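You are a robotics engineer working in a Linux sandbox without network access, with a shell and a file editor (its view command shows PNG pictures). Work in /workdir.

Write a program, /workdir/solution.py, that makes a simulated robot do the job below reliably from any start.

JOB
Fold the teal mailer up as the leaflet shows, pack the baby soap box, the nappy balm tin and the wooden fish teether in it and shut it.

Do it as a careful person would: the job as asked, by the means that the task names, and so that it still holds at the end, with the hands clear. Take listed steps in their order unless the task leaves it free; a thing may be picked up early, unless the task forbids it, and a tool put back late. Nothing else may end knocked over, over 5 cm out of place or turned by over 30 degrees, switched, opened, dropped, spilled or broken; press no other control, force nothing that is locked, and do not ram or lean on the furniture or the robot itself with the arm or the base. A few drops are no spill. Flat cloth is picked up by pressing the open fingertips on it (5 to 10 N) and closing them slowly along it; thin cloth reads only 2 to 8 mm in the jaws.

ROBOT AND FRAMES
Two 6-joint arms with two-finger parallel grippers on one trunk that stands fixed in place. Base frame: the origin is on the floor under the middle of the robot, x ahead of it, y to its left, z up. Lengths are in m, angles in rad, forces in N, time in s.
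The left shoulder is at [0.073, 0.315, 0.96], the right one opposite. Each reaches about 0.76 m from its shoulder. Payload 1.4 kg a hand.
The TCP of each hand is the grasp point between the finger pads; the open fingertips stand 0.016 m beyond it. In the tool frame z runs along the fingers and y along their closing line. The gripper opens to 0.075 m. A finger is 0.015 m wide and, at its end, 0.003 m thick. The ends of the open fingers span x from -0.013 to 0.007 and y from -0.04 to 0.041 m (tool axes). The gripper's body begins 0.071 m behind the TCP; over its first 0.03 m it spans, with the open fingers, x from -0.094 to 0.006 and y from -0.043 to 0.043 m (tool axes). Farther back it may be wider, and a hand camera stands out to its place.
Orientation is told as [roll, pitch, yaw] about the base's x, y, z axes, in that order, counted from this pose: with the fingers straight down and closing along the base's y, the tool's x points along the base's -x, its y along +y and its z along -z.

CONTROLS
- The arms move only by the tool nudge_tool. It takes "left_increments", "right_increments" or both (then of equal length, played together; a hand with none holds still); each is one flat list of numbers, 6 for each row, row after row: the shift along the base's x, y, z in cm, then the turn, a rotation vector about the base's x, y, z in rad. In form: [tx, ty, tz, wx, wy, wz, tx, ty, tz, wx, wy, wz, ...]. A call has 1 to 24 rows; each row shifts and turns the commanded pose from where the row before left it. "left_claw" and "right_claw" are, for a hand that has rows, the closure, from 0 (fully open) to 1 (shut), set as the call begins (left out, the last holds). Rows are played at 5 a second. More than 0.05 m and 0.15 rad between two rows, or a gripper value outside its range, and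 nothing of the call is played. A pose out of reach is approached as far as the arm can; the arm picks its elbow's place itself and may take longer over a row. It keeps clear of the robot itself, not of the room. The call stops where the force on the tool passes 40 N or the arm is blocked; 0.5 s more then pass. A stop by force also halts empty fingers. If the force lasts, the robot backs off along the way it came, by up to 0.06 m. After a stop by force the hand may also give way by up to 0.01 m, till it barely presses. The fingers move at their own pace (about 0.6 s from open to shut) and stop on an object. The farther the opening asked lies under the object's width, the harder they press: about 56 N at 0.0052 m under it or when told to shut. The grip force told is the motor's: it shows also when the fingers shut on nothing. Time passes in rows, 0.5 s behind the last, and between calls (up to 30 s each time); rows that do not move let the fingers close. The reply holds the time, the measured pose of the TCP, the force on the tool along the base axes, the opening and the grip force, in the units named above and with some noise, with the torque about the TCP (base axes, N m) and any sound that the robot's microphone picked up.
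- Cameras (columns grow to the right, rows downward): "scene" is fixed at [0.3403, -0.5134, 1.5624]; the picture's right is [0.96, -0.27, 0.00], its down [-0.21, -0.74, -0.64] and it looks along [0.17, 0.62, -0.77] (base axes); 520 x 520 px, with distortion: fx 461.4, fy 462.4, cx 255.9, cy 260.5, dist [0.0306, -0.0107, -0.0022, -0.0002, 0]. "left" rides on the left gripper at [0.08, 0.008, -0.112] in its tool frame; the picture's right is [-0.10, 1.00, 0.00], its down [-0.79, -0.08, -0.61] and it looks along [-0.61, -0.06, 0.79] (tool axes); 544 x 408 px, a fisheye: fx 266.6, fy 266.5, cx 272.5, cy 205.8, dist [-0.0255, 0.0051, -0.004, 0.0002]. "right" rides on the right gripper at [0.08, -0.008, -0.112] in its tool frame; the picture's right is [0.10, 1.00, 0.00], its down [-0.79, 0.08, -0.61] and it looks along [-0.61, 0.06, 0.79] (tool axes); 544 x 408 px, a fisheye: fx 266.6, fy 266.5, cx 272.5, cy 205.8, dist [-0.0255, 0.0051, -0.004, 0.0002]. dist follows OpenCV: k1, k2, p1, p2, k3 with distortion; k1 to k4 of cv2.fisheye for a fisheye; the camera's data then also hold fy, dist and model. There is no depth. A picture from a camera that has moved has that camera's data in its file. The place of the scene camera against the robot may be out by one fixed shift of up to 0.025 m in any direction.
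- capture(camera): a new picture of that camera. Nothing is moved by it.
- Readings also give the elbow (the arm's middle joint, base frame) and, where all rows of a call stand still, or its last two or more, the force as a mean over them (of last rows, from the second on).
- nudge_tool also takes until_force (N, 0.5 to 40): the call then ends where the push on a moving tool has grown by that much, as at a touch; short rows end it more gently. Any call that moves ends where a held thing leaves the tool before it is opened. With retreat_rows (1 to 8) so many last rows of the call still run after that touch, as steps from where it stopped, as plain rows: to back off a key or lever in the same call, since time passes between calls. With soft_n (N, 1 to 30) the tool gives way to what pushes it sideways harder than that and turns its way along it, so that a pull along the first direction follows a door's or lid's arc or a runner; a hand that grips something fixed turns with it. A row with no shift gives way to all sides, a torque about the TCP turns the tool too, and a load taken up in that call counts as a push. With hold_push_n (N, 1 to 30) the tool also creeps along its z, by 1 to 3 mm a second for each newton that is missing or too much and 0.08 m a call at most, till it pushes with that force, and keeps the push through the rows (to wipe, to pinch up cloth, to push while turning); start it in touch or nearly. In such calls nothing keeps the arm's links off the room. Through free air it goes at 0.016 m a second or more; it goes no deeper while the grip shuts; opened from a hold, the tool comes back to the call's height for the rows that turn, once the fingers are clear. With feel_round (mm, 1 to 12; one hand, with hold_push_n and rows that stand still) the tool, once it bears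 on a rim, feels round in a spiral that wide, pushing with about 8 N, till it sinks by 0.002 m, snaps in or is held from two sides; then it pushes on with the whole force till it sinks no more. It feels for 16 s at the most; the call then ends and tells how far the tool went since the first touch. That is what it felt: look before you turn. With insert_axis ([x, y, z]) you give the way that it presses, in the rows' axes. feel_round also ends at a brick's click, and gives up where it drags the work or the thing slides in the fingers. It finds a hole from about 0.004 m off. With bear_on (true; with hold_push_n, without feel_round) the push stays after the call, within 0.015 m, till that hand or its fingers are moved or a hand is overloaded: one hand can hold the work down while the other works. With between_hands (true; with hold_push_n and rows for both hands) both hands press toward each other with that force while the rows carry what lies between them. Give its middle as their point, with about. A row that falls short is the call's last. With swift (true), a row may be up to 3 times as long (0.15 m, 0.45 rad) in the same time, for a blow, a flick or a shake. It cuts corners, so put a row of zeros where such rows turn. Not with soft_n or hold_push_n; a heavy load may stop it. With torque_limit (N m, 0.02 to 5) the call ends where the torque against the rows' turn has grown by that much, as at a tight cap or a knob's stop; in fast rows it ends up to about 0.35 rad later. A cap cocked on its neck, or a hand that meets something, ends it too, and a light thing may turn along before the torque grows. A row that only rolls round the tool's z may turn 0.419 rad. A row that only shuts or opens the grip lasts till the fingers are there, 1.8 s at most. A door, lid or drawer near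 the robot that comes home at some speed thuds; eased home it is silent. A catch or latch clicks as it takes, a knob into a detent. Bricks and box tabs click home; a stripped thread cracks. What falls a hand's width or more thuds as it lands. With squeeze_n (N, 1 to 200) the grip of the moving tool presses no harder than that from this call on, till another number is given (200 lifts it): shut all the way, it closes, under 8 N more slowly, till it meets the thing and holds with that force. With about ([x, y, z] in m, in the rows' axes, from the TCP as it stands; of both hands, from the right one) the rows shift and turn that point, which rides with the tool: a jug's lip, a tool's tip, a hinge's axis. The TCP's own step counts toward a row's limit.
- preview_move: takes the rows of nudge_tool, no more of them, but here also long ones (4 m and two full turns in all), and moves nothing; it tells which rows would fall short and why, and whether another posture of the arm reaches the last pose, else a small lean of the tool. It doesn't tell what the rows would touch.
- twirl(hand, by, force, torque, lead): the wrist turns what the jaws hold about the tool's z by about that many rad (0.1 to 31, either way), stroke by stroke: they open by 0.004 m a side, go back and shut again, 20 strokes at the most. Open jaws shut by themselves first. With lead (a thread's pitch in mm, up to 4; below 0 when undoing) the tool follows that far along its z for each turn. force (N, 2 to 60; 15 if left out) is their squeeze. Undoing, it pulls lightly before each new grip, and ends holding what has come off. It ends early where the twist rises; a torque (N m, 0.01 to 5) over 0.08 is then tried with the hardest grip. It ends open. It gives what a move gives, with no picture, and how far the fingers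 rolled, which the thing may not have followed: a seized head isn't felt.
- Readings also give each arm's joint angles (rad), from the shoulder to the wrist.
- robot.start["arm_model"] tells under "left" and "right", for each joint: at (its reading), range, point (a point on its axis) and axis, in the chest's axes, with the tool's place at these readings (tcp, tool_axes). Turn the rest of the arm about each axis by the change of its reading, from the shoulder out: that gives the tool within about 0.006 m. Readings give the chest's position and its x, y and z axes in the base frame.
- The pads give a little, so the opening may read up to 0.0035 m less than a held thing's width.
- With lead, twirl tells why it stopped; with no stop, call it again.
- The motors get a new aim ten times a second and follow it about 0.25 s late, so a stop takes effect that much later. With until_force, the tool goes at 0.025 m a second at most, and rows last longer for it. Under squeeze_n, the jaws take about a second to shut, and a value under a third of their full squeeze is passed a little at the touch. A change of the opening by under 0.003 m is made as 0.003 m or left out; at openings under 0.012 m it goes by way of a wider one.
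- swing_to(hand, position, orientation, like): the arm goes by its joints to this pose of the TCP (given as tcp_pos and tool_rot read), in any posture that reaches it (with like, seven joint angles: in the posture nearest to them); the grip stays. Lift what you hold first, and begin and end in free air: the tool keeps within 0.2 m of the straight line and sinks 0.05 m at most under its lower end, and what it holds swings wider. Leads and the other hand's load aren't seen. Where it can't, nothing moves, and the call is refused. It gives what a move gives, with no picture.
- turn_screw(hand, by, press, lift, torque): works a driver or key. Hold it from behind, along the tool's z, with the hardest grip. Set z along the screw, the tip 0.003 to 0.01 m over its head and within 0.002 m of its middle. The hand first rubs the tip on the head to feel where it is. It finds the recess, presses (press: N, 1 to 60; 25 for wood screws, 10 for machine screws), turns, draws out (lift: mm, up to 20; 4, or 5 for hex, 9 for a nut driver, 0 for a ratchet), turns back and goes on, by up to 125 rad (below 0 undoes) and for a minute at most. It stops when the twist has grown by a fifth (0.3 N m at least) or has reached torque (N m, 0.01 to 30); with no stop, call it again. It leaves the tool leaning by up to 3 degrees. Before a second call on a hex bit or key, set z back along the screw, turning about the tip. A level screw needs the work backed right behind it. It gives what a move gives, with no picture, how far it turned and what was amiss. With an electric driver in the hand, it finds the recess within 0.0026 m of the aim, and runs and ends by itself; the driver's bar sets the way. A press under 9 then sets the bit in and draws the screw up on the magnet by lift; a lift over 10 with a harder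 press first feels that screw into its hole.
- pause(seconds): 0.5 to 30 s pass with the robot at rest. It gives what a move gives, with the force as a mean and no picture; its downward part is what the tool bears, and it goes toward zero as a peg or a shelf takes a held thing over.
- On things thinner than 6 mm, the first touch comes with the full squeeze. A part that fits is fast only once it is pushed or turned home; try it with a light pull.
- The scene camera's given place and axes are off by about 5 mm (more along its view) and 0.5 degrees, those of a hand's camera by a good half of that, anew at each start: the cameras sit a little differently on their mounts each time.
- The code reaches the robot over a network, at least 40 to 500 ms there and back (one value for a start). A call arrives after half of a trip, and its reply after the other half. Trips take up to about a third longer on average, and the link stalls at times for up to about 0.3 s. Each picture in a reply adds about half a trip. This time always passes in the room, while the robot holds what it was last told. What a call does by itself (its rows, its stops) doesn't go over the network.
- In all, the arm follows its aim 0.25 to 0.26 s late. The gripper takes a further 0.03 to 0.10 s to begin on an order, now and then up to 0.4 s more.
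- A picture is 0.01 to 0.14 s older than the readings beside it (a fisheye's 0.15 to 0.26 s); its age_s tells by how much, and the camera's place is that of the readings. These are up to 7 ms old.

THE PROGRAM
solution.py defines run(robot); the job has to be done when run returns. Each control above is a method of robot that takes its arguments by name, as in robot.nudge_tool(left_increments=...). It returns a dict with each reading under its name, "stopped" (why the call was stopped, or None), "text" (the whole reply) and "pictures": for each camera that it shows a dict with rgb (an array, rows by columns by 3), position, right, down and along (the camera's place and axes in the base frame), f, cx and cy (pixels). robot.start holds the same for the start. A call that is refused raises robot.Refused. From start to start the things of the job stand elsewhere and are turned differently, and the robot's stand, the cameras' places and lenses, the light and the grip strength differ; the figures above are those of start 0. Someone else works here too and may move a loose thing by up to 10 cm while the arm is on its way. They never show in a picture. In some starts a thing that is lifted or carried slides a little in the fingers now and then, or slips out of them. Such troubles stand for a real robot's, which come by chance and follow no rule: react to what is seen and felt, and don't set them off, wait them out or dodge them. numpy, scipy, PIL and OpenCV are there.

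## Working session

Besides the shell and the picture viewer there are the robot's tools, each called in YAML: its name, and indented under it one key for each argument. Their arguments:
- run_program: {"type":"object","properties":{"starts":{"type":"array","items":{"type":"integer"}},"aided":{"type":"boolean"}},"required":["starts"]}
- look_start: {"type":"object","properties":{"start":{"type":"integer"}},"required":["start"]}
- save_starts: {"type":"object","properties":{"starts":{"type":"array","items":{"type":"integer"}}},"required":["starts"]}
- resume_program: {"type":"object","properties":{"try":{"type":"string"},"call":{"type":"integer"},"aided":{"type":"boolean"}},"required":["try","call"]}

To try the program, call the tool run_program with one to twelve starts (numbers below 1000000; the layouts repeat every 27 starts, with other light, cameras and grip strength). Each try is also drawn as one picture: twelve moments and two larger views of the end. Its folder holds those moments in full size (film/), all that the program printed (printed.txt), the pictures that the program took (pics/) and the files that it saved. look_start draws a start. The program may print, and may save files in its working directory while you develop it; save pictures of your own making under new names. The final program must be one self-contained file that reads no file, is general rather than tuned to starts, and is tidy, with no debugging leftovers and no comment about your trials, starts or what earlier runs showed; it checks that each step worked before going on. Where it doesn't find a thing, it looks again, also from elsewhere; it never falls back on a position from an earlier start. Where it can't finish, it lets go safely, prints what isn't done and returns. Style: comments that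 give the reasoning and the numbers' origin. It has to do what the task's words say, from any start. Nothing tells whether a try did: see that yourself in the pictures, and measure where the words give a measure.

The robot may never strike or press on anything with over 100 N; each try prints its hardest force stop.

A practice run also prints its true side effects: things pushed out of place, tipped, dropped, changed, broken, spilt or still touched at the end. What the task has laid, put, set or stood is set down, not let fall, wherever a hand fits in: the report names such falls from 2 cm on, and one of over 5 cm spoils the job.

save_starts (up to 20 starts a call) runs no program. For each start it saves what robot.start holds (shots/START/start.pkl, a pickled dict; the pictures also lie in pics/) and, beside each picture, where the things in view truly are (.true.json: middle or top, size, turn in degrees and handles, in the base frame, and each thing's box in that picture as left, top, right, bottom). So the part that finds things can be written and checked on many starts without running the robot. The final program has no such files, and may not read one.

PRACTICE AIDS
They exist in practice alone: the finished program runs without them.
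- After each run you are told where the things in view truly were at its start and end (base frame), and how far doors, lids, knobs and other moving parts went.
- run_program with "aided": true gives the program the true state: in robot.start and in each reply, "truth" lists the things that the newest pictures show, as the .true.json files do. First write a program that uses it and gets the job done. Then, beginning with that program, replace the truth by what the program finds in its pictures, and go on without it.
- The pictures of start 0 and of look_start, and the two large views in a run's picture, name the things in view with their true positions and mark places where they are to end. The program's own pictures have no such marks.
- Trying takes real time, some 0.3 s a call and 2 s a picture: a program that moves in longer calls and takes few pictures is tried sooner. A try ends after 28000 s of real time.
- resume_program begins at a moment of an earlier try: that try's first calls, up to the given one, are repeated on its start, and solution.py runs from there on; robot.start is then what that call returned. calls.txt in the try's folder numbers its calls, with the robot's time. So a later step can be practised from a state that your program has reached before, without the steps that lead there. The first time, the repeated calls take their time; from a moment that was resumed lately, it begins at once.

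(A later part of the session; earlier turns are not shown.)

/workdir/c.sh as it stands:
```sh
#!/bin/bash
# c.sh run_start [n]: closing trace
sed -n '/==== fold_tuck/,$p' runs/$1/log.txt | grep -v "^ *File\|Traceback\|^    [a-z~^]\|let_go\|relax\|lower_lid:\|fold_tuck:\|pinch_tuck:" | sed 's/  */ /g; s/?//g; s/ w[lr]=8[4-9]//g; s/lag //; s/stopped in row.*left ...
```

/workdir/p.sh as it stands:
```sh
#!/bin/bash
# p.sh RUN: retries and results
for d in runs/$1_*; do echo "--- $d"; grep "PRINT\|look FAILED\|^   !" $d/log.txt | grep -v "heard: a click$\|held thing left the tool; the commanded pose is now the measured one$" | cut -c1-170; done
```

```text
truly, at the end (base frame, m): teal mailer middle [0.412, -0.008, 0.741], turned -88.0 degrees; baby soap box middle [0.416, 0.052, 0.752], turned 177.0 degrees; teal mailer inside top [0.416, -0.008, 0.743], turned -88.0 degrees; nappy balm tin middle [0.42, -0.069, 0.752], turned 13.0 degrees; wooden fish teether middle [0.415, -0.008, 0.752], turned 4.0 degrees; teal mailer right wall top middle [0.415, -0.108, 0.799], turned to 92.7 degrees (shut 90.0, open 0.0); teal mailer left wall top middle [0.408, 0.092, 0.799], turned to 92.3 degrees (shut 90.0, open 0.0); teal mailer right outer wall middle [0.415, -0.111, 0.771], turned to 89.5 degrees (shut 90.0, open 0.0); teal mailer right inner wall middle [0.415, -0.104, 0.771], turned to 86.6 degrees (shut 90.0, open 0.0); teal mailer right lid wing middle [0.415, -0.098, 0.776], turned to 94.7 degrees (shut 90.0, open 0.0); teal mailer left outer wall middle [0.408, 0.096, 0.771], turned to 89.5 degrees (shut 90.0, open 0.0); teal mailer left lid wing middle [0.409, 0.085, 0.776], turned to 88.9 degrees (shut 90.0, open 0.0); teal mailer left inner wall middle [0.409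, 0.089, 0.771], turned to 87.0 degrees (shut 90.0, open 0.0); teal mailer lid middle [0.412, -0.008, 0.797], turned to 90.9 degrees (shut 90.0, open 0.0); teal mailer front wall middle [0.357, -0.009, 0.77], turned to 89.1 degrees (shut 90.0, open 0.0); teal mailer tuck flap middle [0.36, -0.009, 0.77], turned to 88.6 degrees (shut 90.0, open 0.0)
truly, parts that move: teal mailer left inner wall turns from 90 (shut) to 0 (open) degrees: 0 at the start, 0 to 109.6 on the way, 87 at the end; teal mailer left wall top turns from 90 (shut) to 0 (open) degrees: 0 at the start, 0 to 95.9 on the way, 92.3 at the end; teal mailer left front ear turns from 90 (shut) to 0 (open) degrees: -0 at the start, -0 to 162 on the way, 89.5 at the end; teal mailer left outer wall turns from 90 (shut) to 0 (open) degrees: -0 at the start, -0 to 90.5 on the way, 89.5 at the end; teal mailer front wall turns from 90 (shut) to 0 (open) degrees: 0 at the start, 0 to 116.7 on the way, 89.1 at the end; teal mailer left back ear turns from 90 (shut) to 0 (open) degrees: 0 at the start, -39.1 to 162.8 on the way, 89.5 at the end; teal mailer right front ear turns from 90 (shut) to 0 (open) degrees: -0 at the start, -0 to 172 on the way, 89.5 at the end; teal mailer left lid wing turns from 90 (shut) to 0 (open) degrees: 0 at the start, 0 to 169.5 on the way, 88.9 at the end
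pack: a move was stopped (stopped in row 1 (left hand): the held thing left the tool; the commanded pose is now the measured one); trying again
pack: a move was stopped (stopped in row 6 (left hand): the held thing left the tool; the commanded pose is now the measured one); trying again
ok 683

start 71: the program ran to its end; ended at 896 s after 622 calls; force stops 0; side effects: none; picture: runs/135_start71/film.png
truly, at the start (base frame, m): teal mailer middle [0.399, -0.028, 0.741], turned -81.0 degrees; baby soap box middle [0.524, 0.458, 0.749], turned 61.0 degrees; teal mailer inside top [0.403, -0.027, 0.743], turned -81.0 degrees; nappy balm tin middle [0.635, 0.154, 0.749], turned -74.0 degrees; wooden fish teether middle [0.39, -0.363, 0.749], turned -100.0 degrees; teal mailer left inner wall middle [0.367, 0.166, 0.741], turned to 0.0 degrees (shut 90.0, open 0.0); teal mailer left wall top middle [0.372, 0.135, 0.741], turned to 0.0 degrees (shut 90.0, open 0.0); teal mailer left outer wall middle [0.377, 0.103, 0.741], turned to -0.0 degrees (shut 90.0, open 0.0); teal mailer left front ear middle [0.298, 0.081, 0.741], turned to -0.0 degrees (shut 90.0, open 0.0); teal mailer right front ear middle [0.339, -0.163, 0.741], turned to -0.0 degrees (shut 90.0, open 0.0); teal mailer front wall middle [0.317, -0.041, 0.741], turned to 0.0 degrees (shut 90.0, open 0.0); teal mailer left back ear middle [0.459, 0.107, 0.741], turned to 0.0 degrees (shut 90.0, open 0.0); teal mailer right outer wall middle [0.421, -0.159, 0.741], turned to -0.0 degrees (shut 90.0, open 0.0); teal mailer right wall top middle [0.426, -0.191, 0.741], turned to 0.0 degrees (shut 90.0, open 0.0); teal mailer right inner wall middle [0.431, -0.222, 0.741], turned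 to 0.0 degrees (shut 90.0, open 0.0); teal mailer left lid wing middle [0.543, 0.111, 0.741], turned to 0.0 degrees (shut 90.0, open 0.0)
truly, at the end (base frame, m): teal mailer middle [0.416, -0.012, 0.741], turned -90.0 degrees; baby soap box middle [0.421, 0.047, 0.752], turned -2.0 degrees; teal mailer inside top [0.42, -0.012, 0.743], turned -90.0 degrees; nappy balm tin middle [0.418, -0.077, 0.752], turned -73.0 degrees; wooden fish teether middle [0.417, -0.011, 0.752], turned -1.0 degrees; teal mailer right wall top middle [0.416, -0.112, 0.799], turned to 93.2 degrees (shut 90.0, open 0.0); teal mailer right outer wall middle [0.416, -0.115, 0.771], turned to 89.5 degrees (shut 90.0, open 0.0); teal mailer right lid wing middle [0.417, -0.104, 0.776], turned to 88.9 degrees (shut 90.0, open 0.0); teal mailer right inner wall middle [0.416, -0.108, 0.771], turned to 86.1 degrees (shut 90.0, open 0.0); teal mailer left wall top middle [0.417, 0.088, 0.799], turned to 92.3 degrees (shut 90.0, open 0.0); teal mailer left outer wall middle [0.417, 0.092, 0.771], turned to 89.5 degrees (shut 90.0, open 0.0); teal mailer left inner wall middle [0.417, 0.084, 0.771], turned to 87.0 degrees (shut 90.0, open 0.0); teal mailer left lid wing middle [0.417, 0.08, 0.776], turned to 88.9 degrees (shut 90.0, open 0.0); teal mailer lid middle [0.417, -0.012, 0.797], turned to 91.2 degrees (shut 90.0, open 0.0); teal mailer front wall middle [0.362, -0.012, 0.77], turned to 89.1 degrees (shut 90.0, open 0.0); teal mailer tuck flap middle [0.365, -0.012, 0.769], turned to 88.4 degrees (shut 90.0, open 0.0)
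truly, parts that move: teal mailer left inner wall turns from 90 (shut) to 0 (open) degrees: 0 at the start, 0 to 110.7 on the way, 87 at the end; teal mailer left wall top turns from 90 (shut) to 0 (open) degrees: 0 at the start, 0 to 97.4 on the way, 92.3 at the end; teal mailer left outer wall turns from 90 (shut) to 0 (open) degrees: -0 at the start, -0 to 90.4 on the way, 89.5 at the end; teal mailer left front ear turns from 90 (shut) to 0 (open) degrees: -0 at the start, -0 to 160 on the way, 89.5 at the end; teal mailer right front ear turns from 90 (shut) to 0 (open) degrees: -0 at the start, -0 to 172 on the way, 89.5 at the end; teal mailer front wall turns from 90 (shut) to 0 (open) degrees: 0 at the start, 0 to 116.6 on the way, 89.1 at the end; teal mailer left back ear turns from 90 (shut) to 0 (open) degrees: 0 at the start, -39.5 to 166.5 on the way, 89.5 at the end; teal mailer right outer wall turns from 90 (shut) to 0 (open) degrees: -0 at the start, -0 to 90.5 on the way, 89.5 at the end
ok 622

start 72: the program ran to its end; ended at 1140 s after 659 calls; force stops 0; side effects: none; picture: runs/135_start72/film.png
truly, at the start (base frame, m): teal mailer middle [0.563, 0.039, 0.741], turned 81.0 degrees; baby soap box middle [0.508, 0.395, 0.749], turned -120.0 degrees; teal mailer inside top [0.559, 0.04, 0.743], turned 81.0 degrees; nappy balm tin middle [0.363, 0.484, 0.749], turned -72.0 degrees; wooden fish teether middle [0.442, -0.382, 0.749], turned 17.0 degrees; teal mailer right lid wing middle [0.416, 0.175, 0.741], turned to 0.0 degrees (shut 90.0, open 0.0); teal mailer tuck flap middle [0.323, 0.075, 0.741], turned to -0.0 degrees (shut 90.0, open 0.0); teal mailer lid middle [0.4, 0.063, 0.741], turned to -0.0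 degrees (shut 90.0, open 0.0); teal mailer right back ear middle [0.5, 0.173, 0.741], turned to 0.0 degrees (shut 90.0, open 0.0); teal mailer back wall middle [0.48, 0.051, 0.741], turned to -0.0 degrees (shut 90.0, open 0.0); teal mailer right outer wall middle [0.582, 0.17, 0.741], turned to -0.0 degrees (shut 90.0, open 0.0); teal mailer right wall top middle [0.587, 0.202, 0.741], turned to 0.0 degrees (shut 90.0, open 0.0); teal mailer right inner wall middle [0.592, 0.233, 0.741], turned to 0.0 degrees (shut 90.0, open 0.0); teal mailer left lid wing middle [0.383, -0.049, 0.741], turned to 0.0 degrees (shut 90.0, open 0.0); teal mailer left back ear middle [0.464, -0.071, 0.741], turned to 0.0 degrees (shut 90.0, open 0.0); teal mailer right front ear middle [0.662, 0.149, 0.741], turned to -0.0 degrees (shut 90.0, open 0.0)
truly, at the end (base frame, m): teal mailer middle [0.412, -0.009, 0.741], turned -89.0 degrees; baby soap box middle [0.414, 0.053, 0.752], turned 178.0 degrees; teal mailer inside top [0.416, -0.009, 0.743], turned -89.0 degrees; nappy balm tin middle [0.413, -0.071, 0.752], turned -73.0 degrees; wooden fish teether middle [0.418, -0.006, 0.752], turned 2.0 degrees; teal mailer right wall top middle [0.414, -0.109, 0.799], turned to 92.4 degrees (shut 90.0, open 0.0); teal mailer right outer wall middle [0.414, -0.113, 0.771], turned to 89.5 degrees (shut 90.0, open 0.0); teal mailer left wall top middle [0.411, 0.091, 0.799], turned to 92.8 degrees (shut 90.0, open 0.0); teal mailer right inner wall middle [0.414, -0.105, 0.771], turned to 86.9 degrees (shut 90.0, open 0.0); teal mailer right lid wing middle [0.414, -0.101, 0.776], turned to 90.9 degrees (shut 90.0, open 0.0); teal mailer left outer wall middle [0.411, 0.095, 0.771], turned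 to 89.5 degrees (shut 90.0, open 0.0); teal mailer left inner wall middle [0.411, 0.087, 0.771], turned to 86.5 degrees (shut 90.0, open 0.0); teal mailer left lid wing middle [0.411, 0.083, 0.776], turned to 89.9 degrees (shut 90.0, open 0.0); teal mailer lid middle [0.413, -0.009, 0.797], turned to 91.1 degrees (shut 90.0, open 0.0); teal mailer front wall middle [0.358, -0.01, 0.77], turned to 89.1 degrees (shut 90.0, open 0.0); teal mailer tuck flap middle [0.361, -0.01, 0.769], turned to 88.5 degrees (shut 90.0, open 0.0)
truly, parts that move: teal mailer right lid wing turns from 90 (shut) to 0 (open) degrees: 0 at the start, -14.1 to 168.7 on the way, 90.9 at the end; teal mailer tuck flap turns from 90 (shut) to 0 (open) degrees: -0 at the start, -0 to 138.9 on the way, 88.5 at the end; teal mailer lid turns from 90 (shut) to 0 (open) degrees: -0 at the start, -54.4 to 91.2 on the way, 91.1 at the end; teal mailer right back ear turns from 90 (shut) to 0 (open) degrees: 0 at the start, -78.7 to 170.8 on the way, 89.5 at the end; teal mailer back wall turns from 90 (shut) to 0 (open) degrees: -0 at the start, -0 to 161.4 on the way, 91.3 at the end; teal mailer right outer wall turns from 90 (shut) to 0 (open) degrees: -0 at the start, -0 to 90.5 on the way, 89.5 at the end; teal mailer right wall top turns from 90 (shut) to 0 (open) degrees: 0 at the start, 0 to 100.1 on the way, 92.4 at the end; teal mailer right inner wall turns from 90 (shut) to 0 (open) degrees: 0 at the start, 0 to 109.9 on the way, 86.9 at the end
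ok 659

start 73: the program ran to its end; ended at 891 s after 609 calls; force stops 0; side effects: none; picture: runs/135_start73/film.png
truly, at the start (base frame, m): teal mailer middle [0.481, 0.026, 0.741], turned -105.0 degrees; baby soap box middle [0.497, 0.361, 0.749], turned 148.0 degrees; teal mailer inside top [0.485, 0.025, 0.743], turned -105.0 degrees; nappy balm tin middle [0.611, 0.461, 0.749], turned -26.0 degrees; wooden fish teether middle [0.422, -0.323, 0.749], turned -154.0 degrees; teal mailer right inner wall middle [0.432, -0.164, 0.741], turned to 0.0 degrees (shut 90.0, open 0.0); teal mailer right wall top middle [0.44, -0.133, 0.741], turned to 0.0 degrees (shut 90.0, open 0.0); teal mailer right outer wall middle [0.448, -0.102, 0.741], turned to -0.0 degrees (shut 90.0, open 0.0); teal mailer right front ear middle [0.371, -0.073, 0.741], turned to -0.0 degrees (shut 90.0, open 0.0)
truly, at the end (base frame, m): teal mailer middle [0.401, -0.008, 0.741], turned -90.0 degrees; baby soap box middle [0.405, 0.049, 0.752], turned 176.0 degrees; teal mailer inside top [0.405, -0.008, 0.743], turned -90.0 degrees; nappy balm tin middle [0.4, -0.072, 0.752], turned -40.0 degrees; wooden fish teether middle [0.403, -0.007, 0.752], turned -179.0 degrees; teal mailer right wall top middle [0.402, -0.109, 0.799], turned to 93.2 degrees (shut 90.0, open 0.0); teal mailer right outer wall middle [0.402, -0.112, 0.771], turned to 89.5 degrees (shut 90.0, open 0.0); teal mailer right lid wing middle [0.402, -0.101, 0.776], turned to 89.0 degrees (shut 90.0, open 0.0); teal mailer right inner wall middle [0.402, -0.105, 0.771], turned to 86.1 degrees (shut 90.0, open 0.0); teal mailer left wall top middle [0.401, 0.092, 0.799], turned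 to 92.4 degrees (shut 90.0, open 0.0); teal mailer left outer wall middle [0.401, 0.095, 0.771], turned to 89.5 degrees (shut 90.0, open 0.0); teal mailer left inner wall middle [0.401, 0.088, 0.771], turned to 86.8 degrees (shut 90.0, open 0.0); teal mailer left lid wing middle [0.401, 0.084, 0.776], turned to 88.9 degrees (shut 90.0, open 0.0); teal mailer lid middle [0.401, -0.008, 0.797], turned to 91.2 degrees (shut 90.0, open 0.0); teal mailer front wall middle [0.347, -0.009, 0.77], turned to 89.1 degrees (shut 90.0, open 0.0); teal mailer tuck flap middle [0.35, -0.009, 0.769], turned to 88.4 degrees (shut 90.0, open 0.0)
truly, parts that move: teal mailer right inner wall turns from 90 (shut) to 0 (open) degrees: 0 at the start, 0 to 111.2 on the way, 86.1 at the end; teal mailer right wall top turns from 90 (shut) to 0 (open) degrees: 0 at the start, 0 to 100.3 on the way, 93.2 at the end; teal mailer right outer wall turns from 90 (shut) to 0 (open) degrees: -0 at the start, -0 to 90.4 on the way, 89.5 at the end; teal mailer right front ear turns from 90 (shut) to 0 (open) degrees: -0 at the start, -0 to 172 on the way, 89.5 at the end; teal mailer left front ear turns from 90 (shut) to 0 (open) degrees: -0 at the start, -0 to 161.4 on the way, 89.5 at the end; teal mailer left inner wall turns from 90 (shut) to 0 (open) degrees: 0 at the start, 0 to 108.9 on the way, 86.8 at the end; teal mailer left wall top turns from 90 (shut) to 0 (open) degrees: 0 at the start, 0 to 97.8 on the way, 92.4 at the end; teal mailer left outer wall turns from 90 (shut) to 0 (open) degrees: -0 at the start, -0 to 90.5 on the way, 89.5 at the end
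ok 609

start 74: the program ran to its end; ended at 907 s after 604 calls; force stops 0; side effects: none; picture: runs/135_start74/film.png
truly, at the start (base frame, m): teal mailer middle [0.362, -0.002, 0.741], turned -80.0 degrees; baby soap box middle [0.274, 0.336, 0.749], turned -69.0 degrees; teal mailer inside top [0.366, -0.001, 0.743], turned -80.0 degrees; nappy balm tin middle [0.468, 0.422, 0.749], turned 124.0 degrees; wooden fish teether middle [0.376, -0.381, 0.749], turned -44.0 degrees; teal mailer left inner wall middle [0.327, 0.192, 0.741], turned to 0.0 degrees (shut 90.0, open 0.0); teal mailer left wall top middle [0.332, 0.16, 0.741], turned to 0.0 degrees (shut 90.0, open 0.0); teal mailer left outer wall middle [0.338, 0.129, 0.741], turned to -0.0 degrees (shut 90.0, open 0.0); teal mailer right front ear middle [0.304, -0.138, 0.741], turned to -0.0 degrees (shut 90.0, open 0.0); teal mailer front wall middle [0.281, -0.017, 0.741], turned to 0.0 degrees (shut 90.0, open 0.0); teal mailer right outer wall middle [0.386, -0.132, 0.741], turned to -0.0 degrees (shut 90.0, open 0.0); teal mailer left back ear middle [0.42, 0.134, 0.741], turned to 0.0 degrees (shut 90.0, open 0.0); teal mailer right wall top middle [0.392, -0.164, 0.741], turned to 0.0 degrees (shut 90.0, open 0.0); teal mailer left front ear middle [0.26, 0.105, 0.741], turned to -0.0 degrees (shut 90.0, open 0.0); teal mailer right inner wall middle [0.397, -0.195, 0.741], turned to 0.0 degrees (shut 90.0, open 0.0); teal mailer right back ear middle [0.464, -0.109, 0.741], turned to 0.0 degrees (shut 90.0, open 0.0)
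truly, at the end (base frame, m): teal mailer middle [0.403, -0.009, 0.741], turned -89.0 degrees; baby soap box middle [0.403, 0.051, 0.752], turned -2.0 degrees; teal mailer inside top [0.407, -0.009, 0.743], turned -89.0 degrees; nappy balm tin middle [0.41, -0.072, 0.752], turned 129.0 degrees; wooden fish teether middle [0.408, -0.007, 0.752], turned 1.0 degrees; teal mailer right wall top middle [0.404, -0.109, 0.799], turned to 92.8 degrees (shut 90.0, open 0.0); teal mailer right outer wall middle [0.404, -0.113, 0.771], turned to 89.5 degrees (shut 90.0, open 0.0); teal mailer left wall top middle [0.402, 0.091, 0.799], turned to 92.6 degrees (shut 90.0, open 0.0); teal mailer right lid wing middle [0.404, -0.102, 0.776], turned to 88.9 degrees (shut 90.0, open 0.0); teal mailer right inner wall middle [0.404, -0.106, 0.771], turned to 86.5 degrees (shut 90.0, open 0.0); teal mailer left outer wall middle [0.402, 0.094, 0.771], turned to 89.5 degrees (shut 90.0, open 0.0); teal mailer left inner wall middle [0.402, 0.087, 0.771], turned to 86.7 degrees (shut 90.0, open 0.0); teal mailer left lid wing middle [0.402, 0.083, 0.776], turned to 88.9 degrees (shut 90.0, open 0.0); teal mailer lid middle [0.403, -0.009, 0.797], turned to 91.0 degrees (shut 90.0, open 0.0); teal mailer front wall middle [0.348, -0.01, 0.77], turned to 89.1 degrees (shut 90.0, open 0.0); teal mailer tuck flap middle [0.351, -0.01, 0.77], turned to 88.6 degrees (shut 90.0, open 0.0)
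truly, parts that move: teal mailer left inner wall turns from 90 (shut) to 0 (open) degrees: 0 at the start, 0 to 110.9 on the way, 86.7 at the end; teal mailer left wall top turns from 90 (shut) to 0 (open) degrees: 0 at the start, 0 to 98.6 on the way, 92.6 at the end; teal mailer left outer wall turns from 90 (shut) to 0 (open) degrees: -0 at the start, -0 to 90.5 on the way, 89.5 at the end; teal mailer right front ear turns from 90 (shut) to 0 (open) degrees: -0 at the start, -0 to 172 on the way, 89.5 at the end; teal mailer front wall turns from 90 (shut) to 0 (open) degrees: 0 at the start, 0 to 116.9 on the way, 89.1 at the end; teal mailer right outer wall turns from 90 (shut) to 0 (open) degrees: -0 at the start, -0 to 90.5 on the way, 89.5 at the end; teal mailer left back ear turns from 90 (shut) to 0 (open) degrees: 0 at the start, -40 to 167.7 on the way, 89.5 at the end; teal mailer right wall top turns from 90 (shut) to 0 (open) degrees: 0 at the start, 0 to 100.2 on the way, 92.8 at the end
ok 604
```

```bash
cd /workdir; ./p.sh 135 | grep -v click
```

```text
--- runs/135_start65
   ! 362 stopped in row 2 (left hand): the force on the tool passed its limit at 40 N (the readings are from after the stop); the commanded pose is now the measured one
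PRINT roll_side: a move was stopped (stopped in row 2 (left hand): the force on the tool passed its limit at 40 N (the readings are from after the stop); the commanded po
PRINT ok 659
--- runs/135_start66
PRINT ok 611
--- runs/135_start67
PRINT ok 619
--- runs/135_start68
PRINT pack: a move was stopped (stopped in row 2 (left hand): the held thing left the tool; the commanded pose is now the measured one); trying again
PRINT shut_lid: the lid does not go down; trying again
PRINT shut_lid: the lid has not stayed shut; trying again
PRINT shut_lid: the lid does not go down; trying again
PRINT shut_lid: the lid does not go down; trying again
PRINT FAILED in shut_lid 836 Failed('the lid does not go down')
--- runs/135_start69
PRINT park: the baby soap box could not be picked up; trying again
PRINT roll_side: the right side wall has not come up; trying again
PRINT ok 799
--- runs/135_start70
PRINT pack: a move was stopped (stopped in row 1 (left hand): the held thing left the tool; the commanded pose is now the measured one); trying again
PRINT pack: a move was stopped (stopped in row 6 (left hand): the held thing left the tool; the commanded pose is now the measured one); trying again
PRINT ok 683
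--- runs/135_start71
PRINT ok 622
--- runs/135_start72
PRINT ok 659
--- runs/135_start73
PRINT ok 609
--- runs/135_start74
PRINT ok 604
```

```bash
cd /workdir; ls; ls src; wc -l src/p*.py; ./c.sh 135_start68 | tail -60
```

```text
build.py
c.sh
l.sh
p.sh
pics
r.sh
runs
s.sh
shots
solution.py
src
src_bak_110
src_bak_132
start0
tools
v
dev.py
p0_head.py
p1_mailer.py
p2_arm.py
p3_view.py
p3b_things.py
p3c_calibration.py
p4_hand.py
p5_table.py
p6_fold.py
p7_pack.py
p8_close.py
p9_run.py
x_all.py
x_cal.py
x_e.py
x_p.py
x_r.py
x_s.py
x_t.py
x_w.py
  116 src/p0_head.py
  109 src/p1_mailer.py
  102 src/p2_arm.py
  248 src/p3_view.py
   77 src/p3b_things.py
   56 src/p3c_calibration.py
  297 src/p4_hand.py
  298 src/p5_table.py
  362 src/p6_fold.py
   87 src/p7_pack.py
  195 src/p8_close.py
   75 src/p9_run.py
 2022 total
==== fold_tuck at call 579, t=967, real 727
#582 look hold_side left 254/299 err (1 1 0.0) moved (-3 0 -0.2) back 89/91 lid -8/-10 tuck 19/17 wr 95/96 wl 89/89 | off: 
#589 touch left [ 99.6 -21.7 64.1] F [-0. 2. 18.]
#596 look fold_tuck right 257/302 err (-0 2 -0.6) moved (-1 1 -0.6) back 89/91 lid -9/-12 tuck 67/66 wr 95/96 wl 93/89 | off: 
==== shut_lid at call 598, t=1000, real 761
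#611 look lower_lid right 295/346 err (0 3 -0.7) moved (1 -0 -0.1) back 91/91 lid 38/40 tuck 67/65 wr 94/96 wl 93/89 | off: 
 #613 tuck_in:1894 r [-27 -17 176] [-3 1 0] F [ 2 -3 -1] op 75.0 
 #614 tuck_in:1895 r [-29 -17 132] [-1 1 -1] F [-1 1 1] op 75.0 
 #615 tuck_in:1901 r [-28 -17 113] [-2 4 2] F [-1 0 3] op 70.1 
 #616 tuck_in:1901 r [-28 -15 106] [-2 5 3] F [-2 0 2] op 62.2 
 #617 tuck_in:1901 r [-28 -10 104] [-2 4 3] F [-2 0 2] op 54.6 
 #618 tuck_in:1901 r [-28 -9 104] [-2 4 2] F [-2 -1 2] op 44.6 
 #619 tuck_in:1902 r [-29 -12 101] [-1 4 3] F [ 0 -3 2] op 34.9 
 #620 tuck_in:1903 r [-29 -12 100] [-1 1 1] F [-2 0 0] op 28.3 
#622 look tuck_in right 97/113 err (-1 4 -1.1) moved (-1 2 0.1) back 91/89 lid 51/53 tuck 130/136 wr 94/96 wl 93/89 | off: 
 #624 tuck_in:1906 r [-29 -25 74] [-1 2 2] F [ 0 -1 5] op 28.5 
 #625 tuck_in:1910 r [-29 -27 73] [-1 2 3] F [ 1 -2 2] op 35.0 
 #626 tuck_in:1910 r [-29 -30 73] [-1 3 3] F [ 2 -2 2] op 44.5 
 #627 tuck_in:1911 r [-30 -34 78] [ 0 -7 -2] F [2 0 2] op 53.0 
 #628 tuck_in:1912 r [-30 -39 80] [ 0 -9 -2] F [ 2 -2 2] op 60.0 
 #630 shut_lid:1934 l [ 99 -28 64] [0 1 0] F [ 1 -3 1] op 0.0 
 #631 shut_lid:1934 l [134 -39 109] [-1 1 3] F [ 0 0 -2] op 0.0 
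 #632 shut_lid:1935 l [135 -39 128] [-2 1 2] F [ 0 1 -1] op 0.0 
 #633 shut_lid:1935 l [324 -43 197] [ 1 -1 3] F [ 0 0 -2] op 0.0 
 #634 shut_lid:1939 r [-31 -39 76] [ 1 -9 -2] F [1 1 5] op 60.0 
 #635 shut_lid:1939 r [-33 -39 76] [ 3 -11 -12] F [ 4 -1 18] op 59.8 
PRINT shut_lid: the lid does not go down; trying again
 #645 see_lid:1918 r [ 61 102 167] [-1 -2 -2] F [-2 4 0] op 0.0 
#648 look see_lid right 234/301 err (-2 -2 -0.4) moved (-1 -7 0.4) | off: tuck 70/81 
 #650 see_lid:1921 r [ 63 107 181] [-1 -1 4] F [ 0 -1 -1] op 0.0 
#650 see_lid 42 true 46
#653 look hold_side left 331/364 err (1 1 0.1) moved (4 3 0.5) back 91/91 lid 46/46 tuck 82/81 wr 94/96 wl 88/89 | off: 
#660 touch left [ 99.9 -22.7 64. ] F [ 2. 2. 20.]
 #661 tuck_in:1894 r [-32 -20 150] [2 0 1] F [-2 4 1] op 75.0 
 #662 tuck_in:1895 r [-30 -21 106] [ 0 2 -1] F [-1 -1 2] op 75.0 
 #663 tuck_in:1901 r [-29 -14 112] [-1 2 3] F [-2 2 0] op 70.1 
 #664 tuck_in:1901 r [-29 -11 107] [-1 2 3] F [-2 1 1] op 62.2 
 #665 tuck_in:1901 r [-28 -6 105] [-2 0 2] F [-4 1 0] op 54.2 
 #666 tuck_in:1901 r [-28 -6 104] [-2 0 2] F [-2 0 1] op 44.5 
 #667 tuck_in:1902 r [-29 -8 102] [-1 0 2] F [-1 -2 1] op 35.5 
 #668 tuck_in:1903 r [-30 -10 100] [ 0 -1 1] F [-2 1 2] op 28.2 
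#670 look tuck_in right 100/116 err (-6 3 -0.5) moved (-7 3 -0.3) back 91/90 lid 53/51 tuck 122/138 wr 94/96 wl 88/89 | off: 
 #672 tuck_in:1906 r [-25 -25 71] [-5 2 5] F [1 0 4] op 28.3 
 #673 tuck_in:1910 r [-25 -26 72] [-5 1 4] F [1 0 0] op 33.1 
 #674 tuck_in:1910 r [-24 -30 71] [-6 3 5] F [ 3 -2 2] op 44.2 
 #675 tuck_in:1911 r [-29 -35 78] [-1 -6 -2] F [ 3 -2 4] op 52.3 
 #676 tuck_in:1912 r [-30 -41 79] [ 0 -7 -1] F [ 2 -1 2] op 60.5 
 #678 shut_lid:1934 l [ 95 -26 64] [ 0 0 -1] F [ 1 -2 1] op 0.0 
 #679 shut_lid:1934 l [128 -36 112] [1 0 0] F [ 0 2 -2] op 0.0 
 #680 shut_lid:1935 l [128 -38 129] [1 1 1] F [-1 1 -2] op 0.0 
```

```bash
cd /workdir; cat src/p7_pack.py src/p8_close.py src/p9_run.py
```

```text
# ----------------------------------------------------------------------------------- packing

CARRY = 80  # fingertips' height over the table, with which a thing clears the 60 mm walls
FLOOR = 2 * HALF
UPRIGHT = {'back': 3, 'lid': 6}


def lies_inside(rig, thing):
    """Is the thing's middle within the walls, which stand 95 and 52 mm from the floor's?"""
    if thing.pose is None:
        return False
    return bool((np.abs((inverse(rig.box) @ thing.pose)[:2, 3]) < (80, 38)).all())


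def free_end(rig, hand):
    """+1 for the hand's own end of the mailer, or -1 where a thing lies there already."""
    taken = [hand.to_own(thing.pose)[0, 3] for thing in rig.things if thing.packed]
    return -1 if taken and taken[0] > 0 else 1


def spread_out(hand):
    """Open the fingers between the first two things, which makes room for the third."""
    M = pose((0, 3, CARRY), -90, PACK_LEAN)
    hand.move(M, step=20, jaws=8)
    hand.lower(FLOOR + 6)
    for jaws in (24, 40, 52, 60):
        hand.grip(jaws)
    hand.move(M, step=15, jaws=52)


def check_hold(rig):
    hand, thing, _ = rig.carried
    if abs(hand.opening() - thing.width) > 12:
        raise Failed('the %s has slipped out of the fingers' % thing.name)


def put_in(rig, hand, thing):
    """Carry the thing low to the mailer's side, lift it over the wall and set it down inside."""
    hand.rise(35)
    hand.fly(pose((190, -20, 35), -90, PACK_LEAN))
    check_hold(rig)
    held = hand.place() @ rig.carried[2]
    score, seen = thing.seek(rig.view(hand), held[:3, 3], 24)
    if score > 0.6:  # it may have slid along the pads
        slid = np.clip((inverse(hand.place()) @ seen - rig.carried[2])[:3, 3] @ (1, 0, 0), -20, 20)
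        rig.carried = hand, thing, shift(rig.carried[2], slid, 0, 0)
    middle = hand.to_own(hand.aim @ rig.carried[2])[:3, 3] - hand.goal()[:3, 3]
    down = pose((thing.slot * free_end(rig, hand), 2, FLOOR) - middle, -90, PACK_LEAN)
    hand.travel(shift(hand.goal(), -10, 0, CARRY - 35), shift(down, 0, 0, CARRY - down[2, 3]))
    check_hold(rig)
    hand.lower(down[2, 3])
    check_hold(rig)
    if hand.goal()[2, 3] > down[2, 3] + thing.HEIGHT + 8:
        raise Failed('the %s has met a wall' % thing.name)
    release(rig)
    hand.move(shift(hand.goal(), 0, 0, CARRY), step=15)


def pack(rig, thing):
    """Pick the thing up and put it in, unless it lies there, and see that it does."""
    for hand in rig.hands:
        if hand.holds_card():
            hand.withdraw(24, 50)
    find_things(rig)
    hand = hand_for(rig, thing.pose[:3, 3])
    rig.other(hand).rest()
    hand.rise(130)
    look(rig, hand, UPRIGHT)
    bring_back(rig, hand)
    if not lies_inside(rig, thing):
        hand = pick(rig, thing, [PACK_LEAN])
        if hand is None:
            make_room(rig, apply(rig.box, OUTLINE))
            hand = pick(rig, thing, [PACK_LEAN])
        if hand is None:
            raise Failed('the %s lies where it can not be taken' % thing.name)
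        put_in(rig, hand, thing)
    view = look(rig, hand, UPRIGHT, pose((30, 0, 130), -90, 8)).view
    score, seen = thing.seek(view, thing.pose[:3, 3] + (0, 0, FLOOR), 30)
    thing.pose = seen if score > 0.6 else None
    if not lies_inside(rig, thing):
        raise Failed('the %s is not to be seen in the mailer' % thing.name)
    thing.packed = True
    if sum(other.packed for other in rig.things) == 2:
        spread_out(hand)


# ----------------------------------------------------------------------------------- closing

LID_VIEW = {'back': 2, 'lid': 8, 'tuck': 12, 'wing right': 8, 'wing left': 8}


def lid_frame(lid):
    """x along the lid's crease, y up the lid, z out of its inner face."""
    return panel('lid', 89, lid) @ at((0, 111.9, 0))


def hold_side(rig, hand):
    """Press a side wall down, clear of the lid's way, unless the hand does so already."""
    if not hand.push.any():
        look(rig, hand, LID_VIEW)
        bring_back(rig, hand)
        hand.press_on(pose((102.5, -22, 61), -90, 10, 35), 20)


def on_tuck(lid, tuck, out=12):
    """A fork on the tuck flap, its tips `out` from the crease."""
    return panel('tuck', 89, lid, tuck) @ pose((25, 216.6 + out, 0), 0, 30, 90)


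def pinch_tuck(rig, hand):
    """Take the flap from above; a flap that leans back is set upright by the closing fingers."""
    look(rig, hand, LID_VIEW)
    lid, tuck = rig.angles['lid'], rig.angles.get('tuck', 0)
    upright = max(tuck, 10 - lid)
    behind = (on_tuck(lid, tuck, 30) - on_tuck(lid, upright, 30))[1, 3]
    fork = shift(on_tuck(lid, upright), 0, behind, 0)
    hand.fly(backed(fork, 65), jaws=64)
    hand.move(fork, step=15)
    hand.move(on_tuck(lid, upright), jaws=20)
    hand.pinch('tuck flap')


def by_lid(lid, u, up, ahead):
    """Fingertips that come from the side and close across the lid."""
    return lid_frame(lid) @ pose((u, up, ahead), 0, 62, 90)


def behind_wing(lid, wing, out=38, jaws=50):
    """The front fingertip on the wing's back, `out` from its crease."""
    u, _, ahead = (92.3, 0, 0) + ry(-wing) @ (out, 0, -3)
    return by_lid(lid, u, 58, ahead - jaws / 2)


def fold_wing(rig, hand):
    """While the other hand holds the lid, sweep the wing round and squeeze it flat against it."""
    holder, name = rig.other(hand), 'wing' + hand.side
    if holder.goal()[2, 3] < 100 and holder.holds_card():
        holder.withdraw(24, 50)
    if hand.holds_card():
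        hand.withdraw(30, 70)
    pull = rig.angles['lid'] < -15
    if pull:  # a lid that leans far back is out of the wing hand's reach
        hold_side(rig, hand)
    else:
        hand.rest()
    pinch_tuck(rig, holder)
    if pull:
        push = FREE
        for _ in range(2):
            push = holder.follow(on_tuck(8, 0), push)
        rig.angles.update({'lid': 0, 'tuck': 10})
        hand.move(shift(hand.goal(), 20, 0, 30))
    look(rig, hand, LID_VIEW, pose((190, -40, 150), -90, 10, 20))
    lid = rig.angles['lid'] + 6
    hand.fly(behind_wing(lid, -14, 80), jaws=50)
    hand.move(*[behind_wing(lid, wing) for wing in (-28, 0, 25, 50, 75, 100, 125, 145)])
    hand.move(by_lid(lid, 66, 54, 4), jaws=10, step=5)  # or it would catch on the side wall
    hand.move(by_lid(lid, 84, 56, 14), jaws=44)
    hand.move(by_lid(lid, 125, 70, 20), by_lid(lid, 170, 100, 30))
    rig.angles[name] = 89
    look(rig, hand, LID_VIEW, pose((190, -40, 150), -90, 10, 20))
    if rig.angles[name] < 75:
        raise Failed('the%s wing has not stayed folded' % hand.side)


def fold_tuck(rig):
    """Crank the flap far over while the lid gives way backwards, which keeps the wrist in range."""
    hand = rig.right
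    hold_side(rig, rig.left)
    if not hand.holds_card():
        pinch_tuck(rig, hand)
    hand.move(*[on_tuck(*key) for key in ((-10, 30), (-30, 70), (-42, 105), (-52, 132))])
    hand.move(on_tuck(-30, 100), on_tuck(0, 70))
    hand.withdraw(30, 70)
    rig.angles.update({'lid': -10, 'tuck': 67})
    look(rig, hand, LID_VIEW)
    if rig.angles['tuck'] < 50:
        raise Failed('the tuck flap has not stayed folded')


NEAR_HOLDER = -30  # where the lid is worked; farther off, the mailer swings round the holding hand
FROM_BEHIND = pose((60, 100, 75), 0, 38)  # shows the lid's front edge against the table
# The lid at rest, and with its flap inside, which then slides down the front wall.
LID_STATES = [{'lid': lid, 'tuck': tuck} for lid, tuck in
              ((42, 70), (62, 102), (70, 100), (77, 98), (83, 95), (89, 90))]


def behind_lid(lid, jaws=0, side=0, up=75, back=28):
    """The rear fingertip on the lid's back, `up` from its crease."""
    R = attitude(0, back, side)
    rear = apply(lid_frame(lid), (NEAR_HOLDER, up, -3))
    return at(rear - R[:, 1] * np.sign(R[1, 1]) * jaws / 2, R)


def astride(lid, tuck, out, tilt, jaws):
    """The front fingertip on the flap's back, `out` from its crease; the other behind the lid."""
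    R = attitude(0, 28, -tilt)
    front = apply(panel('tuck', 89, lid, tuck), (NEAR_HOLDER, 216.6 + out, -2))
    return at(front + R[:, 1] * np.sign(R[1, 1]) * jaws / 2, R)


def lower_lid(rig, hand):
    """Push the lid nearly shut once, so that it comes to rest half way."""
    def by_corner(lid):
        return behind_lid(lid, up=92, back=np.interp(lid, [0, 50], [40, 25]))

    behind = by_corner(rig.angles['lid'] - 11)
    hand.fly(shift(behind, 185, 0, 40), jaws=0)
    hand.move(shift(behind, 125, 0, 10), behind, step=15)
    push = FREE
    for lid in (5, 20, 35, 50, 65, 80):
        if lid > rig.angles['lid']:
            push = hand.follow(by_corner(lid), push, most=8)
            if hand.lag() > 18:  # more would only slide the mailer
                raise Failed('a wing has caught on a side wall')
    hand.move(*map(by_corner, (60, 40, 20)))
    hand.rise(185)
    rig.angles.update({'lid': 42, 'tuck': 67})
    look(rig, hand, LID_VIEW)
    if rig.angles['lid'] < 28:
        raise Failed('the lid has not come down')


def tuck_in(rig, hand):
    """Squeeze the flap in under the lid, and lower it behind the front wall."""
    lid = min(55, rig.angles['lid'] + rig.angles['back'] - 89)
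    ready = astride(lid, rig.angles['tuck'], 44, 0, 75)
    hand.fly(shift(ready, 0, 0, 45), jaws=75)
    hand.move(ready)
    # One finger folds the flap until the corner is a sharp wedge; a blunt one would slip away
    # downwards from a squeeze. The pushes are what the crease takes at each angle.
    for tuck, tilt, jaws, push in ((85, 3, 70, 1.5), (102, 8, 62, 2), (116, 14, 54, 3),
                                   (126, 20, 44, 3)):
        inward = panel('tuck', 89, 45, tuck)[:3, 2]
        hand.move((astride(45, tuck, 37, tilt, jaws), push * inward), jaws=jaws, step=6)
    hand.move((astride(46, 130, 37, 24, 35), (0, 2, 0)), jaws=35, step=6)
    hand.move((astride(47, 132, 37, 27, 28), (0, 1, 0)), jaws=28, step=6)
    look(rig, hand, LID_VIEW, None, guesses=[{'lid': 48, 'tuck': 130}, {'lid': 58, 'tuck': 120}])
    rig.angles.update({'lid': 42, 'tuck': 70})  # if it were let go here
    hand.move(*[(astride(lid, 130, 37, lid - 22, 28), (0, 0, -2)) for lid in (54, 60, 67)], step=6)
    if hand.lag() > 20:
        raise Failed('the tuck flap has not gone in')
    for key in ((68, 120, 35, 38, 35), (69, 108, 33, 28, 44)):
        hand.move((astride(*key), (0, -0.5, -2)), jaws=key[-1], step=6)
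    hand.move((behind_lid(75, 52, -15), (0, 0, -2)), jaws=52, step=6)
    hand.move((behind_lid(79, 60), (0, 0, -2)), jaws=60, step=6)


def see_lid(rig, hand):
    """Few of the lid's edges show when it is nearly shut, so its state is told by the outline."""
    hand.rise(165)
    hand.fly(shift(FROM_BEHIND, 0, 0, 90), jaws=0)
    fit = look(rig, hand, {}, FROM_BEHIND, guesses=LID_STATES)
    rig.angles.update(min(LID_STATES, key=lambda state: fit.stray_pixels({**fit.angles, **state})))
    hand.rise(185)


def shut_lid(rig):
    """Bring the lid down, get the flap in and press the lid home, from wherever it stands."""
    hand = rig.right
    if rig.angles['lid'] >= 28:
        see_lid(rig, hand)
    if rig.angles['lid'] < 55:
        hold_side(rig, rig.left)
        if rig.angles['lid'] < 28:
            lower_lid(rig, hand)
        tuck_in(rig, hand)
        rig.left.withdraw(0, 60)
        rig.left.rest()
    else:
        hand.fly(shift(behind_lid(rig.angles['lid'], 60), 0, 0, 30), jaws=60)
    for lid, press in ((82, 3), (90, 3), (90, 12)):
        hand.move((behind_lid(lid, 60), (0, 0, -press)), step=6)
        if hand.lag() > 16:
            raise Failed('the lid does not go down')
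    see_lid(rig, hand)
    if rig.angles['lid'] < 86:
        raise Failed('the lid has not stayed shut')
    hand.rest()


# ------------------------------------------------------------------------------ the whole job

def set_down(rig):
    """Put what is carried on the table, unless it has slipped out."""
    hand, thing, _ = rig.carried
    if abs(hand.opening() - thing.width) > 12:
        rig.carried = thing.pose = None
        return
    if np.abs(hand.goal()[:2, 3]).max() < 170:  # over the mailer
        hand.rise(CARRY)
        hand.fly(pose((210, -20, CARRY), -90, PACK_LEAN))
    hand.lower(GRIP_LEVEL)
    release(rig)


def let_go(rig):
    """Free both hands and take them clear; a move that fails here doesn't bar the others."""
    if rig.carried:
        with suppress(Failed):
            set_down(rig)
    rig.carried = None
    for hand in sorted(rig.hands, key=lambda hand: -hand.push[2]):  # the one that holds down last
        with suppress(Failed):
            hand.relax()
    for hand in rig.hands:
        with suppress(Failed):
            hand.grip(min(75, hand.opening() + 25), squeeze_n=200)
            hand.move(backed(hand.goal(), 50), step=12)
    for hand in rig.hands:
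        with suppress(Failed):
            hand.rise(min(hand.goal()[2, 3] + 30, 200))
            hand.rest()


def attempt(rig, step, *arguments, tries=5):
    """Do a step; where its checks fail, let go and begin it again."""
    for left in range(tries - 1, -1, -1):
        try:
            return step(rig, *arguments)
        except Failed as why:
            if not left:
                raise
            print('%s: %s; trying again' % (step.__name__, why))
            let_go(rig)


STEPS = [('calibrate the arms', calibrate),
         ('slide the mailer into reach', slide_blank),
         ('lift the lid wing', lift_wing),
         ('raise the back wall', raise_back),
         ('raise the front wall', raise_front),
         ('fold in the left ears', fold_ears, 'left'),
         ('lock the left side wall', roll_side, 'left'),
         ('fold in the right ears', fold_ears, 'right'),
         ('lock the right side wall', roll_side, 'right'),
         ('pack the baby soap box', pack, 'soap'),
         ('pack the nappy balm tin', pack, 'tin'),
         ('pack the wooden fish teether', pack, 'fish'),
         ('fold in the right wing', fold_wing, 'right'),
         ('fold in the left wing', fold_wing, 'left'),
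         ('fold the tuck flap', fold_tuck),
         ('shut the lid', shut_lid)]


def run(robot):
    rig = Rig(robot)
    for done, (_, step, *names) in enumerate(STEPS):
        try:
            attempt(rig, step, *[getattr(rig, name) for name in names])
        except Failed as why:
            let_go(rig)
            left = '; '.join(row[0] for row in STEPS[done:])
            print('Stopped, as %s. Not done: %s.' % (why, left))
            return
    print('The mailer is folded, packed and shut.')
```

```bash
cd /workdir; ls runs/135_start68 runs/135_start68/film; grep -n "====\|PRINT" runs/135_start68/log.txt; cat runs/135_start68/*.txt | grep -i -E "true|end|soap|tin|fish" | tail -30; ls runs/135_start68/pics | tail -40
```

```text
runs/135_start68:
calls.txt
film
film.png
log.pkl
log.txt
pics
printed.txt
solution.py
states.pkl

runs/135_start68/film:
00_0s.png
01_102s.png
02_248s.png
03_492s.png
04_643s.png
05_779s.png
06_932s.png
07_998s.png
08_1106s.png
09_1231s.png
10_1360s.png
11_1415s.png
1:==== calibrate at call 0, t=0, real 0
19:==== slide_blank at call 56, t=102, real 53
37:==== lift_wing at call 122, t=208, real 113
52:==== raise_back at call 160, t=265, real 147
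73:==== raise_front at call 194, t=316, real 189
90:==== fold_ears_left at call 225, t=373, real 245
109:==== roll_side_left at call 250, t=426, real 304
147:==== fold_ears_right at call 298, t=505, real 394
171:==== roll_side_right at call 335, t=570, real 450
206:==== pack_soap at call 379, t=645, real 530
236:==== pack_tin at call 414, t=696, real 555
247:PRINT pack: a move was stopped (stopped in row 2 (left hand): the held thing left the tool; the commanded pose is now the measured one); trying again
298:==== pack_fish at call 483, t=797, real 599
325:==== fold_wing_right at call 515, t=848, real 625
344:==== fold_wing_left at call 553, t=919, real 691
361:==== fold_tuck at call 579, t=967, real 727
369:==== shut_lid at call 598, t=1000, real 761
402:PRINT shut_lid: the lid does not go down; trying again
445:PRINT shut_lid: the lid has not stayed shut; trying again
481:PRINT shut_lid: the lid does not go down; trying again
518:PRINT shut_lid: the lid does not go down; trying again
565:PRINT FAILED in shut_lid 836 Failed('the lid does not go down')
#64 seek fish 290 1.33 [ 379. -233.] err (-2 2 -0.6)
#68 seek soap 290 1.20 [652. 318.] err (-1 1 -1.6)
#71 sight right True surprise 7 err (-0 0 -0.0) mid [367. 154.] yaw -73.4
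#74 seek fish 130 1.28 [ 381. -233.] err (-2 -0 -0.6)
#78 picked wooden fish teether 45.1
#82 released soap(-77 364 9 y-117 t0) balm(-267 239 9 y-29 t0) fish(494 90 9 y74 t0)
#87 sight right True surprise 12 err (0 0 -0.1) mid [367. 154.] yaw -73.4
#104 sight right True surprise 1 err (-0 -0 0.1) mid [403.  52.] yaw -73.4
#121 sight right True surprise 1 err (-0 -0 -0.1) mid [420.   9.] yaw -88.7
==== pack_soap at call 379, t=645, real 530
#391 seek soap 130 1.30 [657. 319.] err (-6 -1 0.4)
#395 picked baby soap box 47.4
#399 seek soap 24 0.57 [385. 195.] err (7 -2 -177.6)
#408 released soap(-41 4 12 y-90 t0) balm(-463 60 9 y-12 t0) fish(309 140 9 y91 t0)
#413 seek soap 30 1.31 [419.  44.] err (-1 0 -179.6)
==== pack_tin at call 414, t=696, real 555
#425 picked nappy balm tin 47.8
#451 picked nappy balm tin 47.8
#464 released soap(-41 4 12 y-90 t0) balm(43 2 12 y-8 t0) fish(309 140 9 y91 t0)
==== pack_fish at call 483, t=797, real 599
#492 seek fish 130 1.28 [ 552. -310.] err (-1 -3 -0.6)
#496 picked wooden fish teether 45.1
#500 seek fish 24 0.78 [ 376. -187.] err (-1 1 1.4)
#509 released soap(-58 6 12 y-93 t0) balm(66 3 12 y-7 t0) fish(2 6 12 y94 t0)
#514 seek fish 30 1.17 [421.   1.] err (-0 -1 -1.6)
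#650 see_lid 42 true 46
#691 see_lid 42 true 46
#705 see_lid 42 true 46
#754 see_lid 42 true 46
#802 see_lid 42 true 47
750_scene.json
750_scene.png
754_left.json
754_left.png
755_scene.json
755_scene.png
772_right.json
772_right.png
773_scene.json
773_scene.png
798_right.json
798_right.png
799_scene.json
799_scene.png
803_left.json
803_left.png
804_scene.json
804_scene.png
820_right.json
820_right.png
821_scene.json
821_scene.png
846_right.json
846_right.png
847_scene.json
847_scene.png
851_left.json
851_left.png
852_scene.json
852_scene.png
869_right.json
869_right.png
870_scene.json
870_scene.png
883_scene.json
883_scene.png
884_left.json
884_left.png
885_right.json
885_right.png
```

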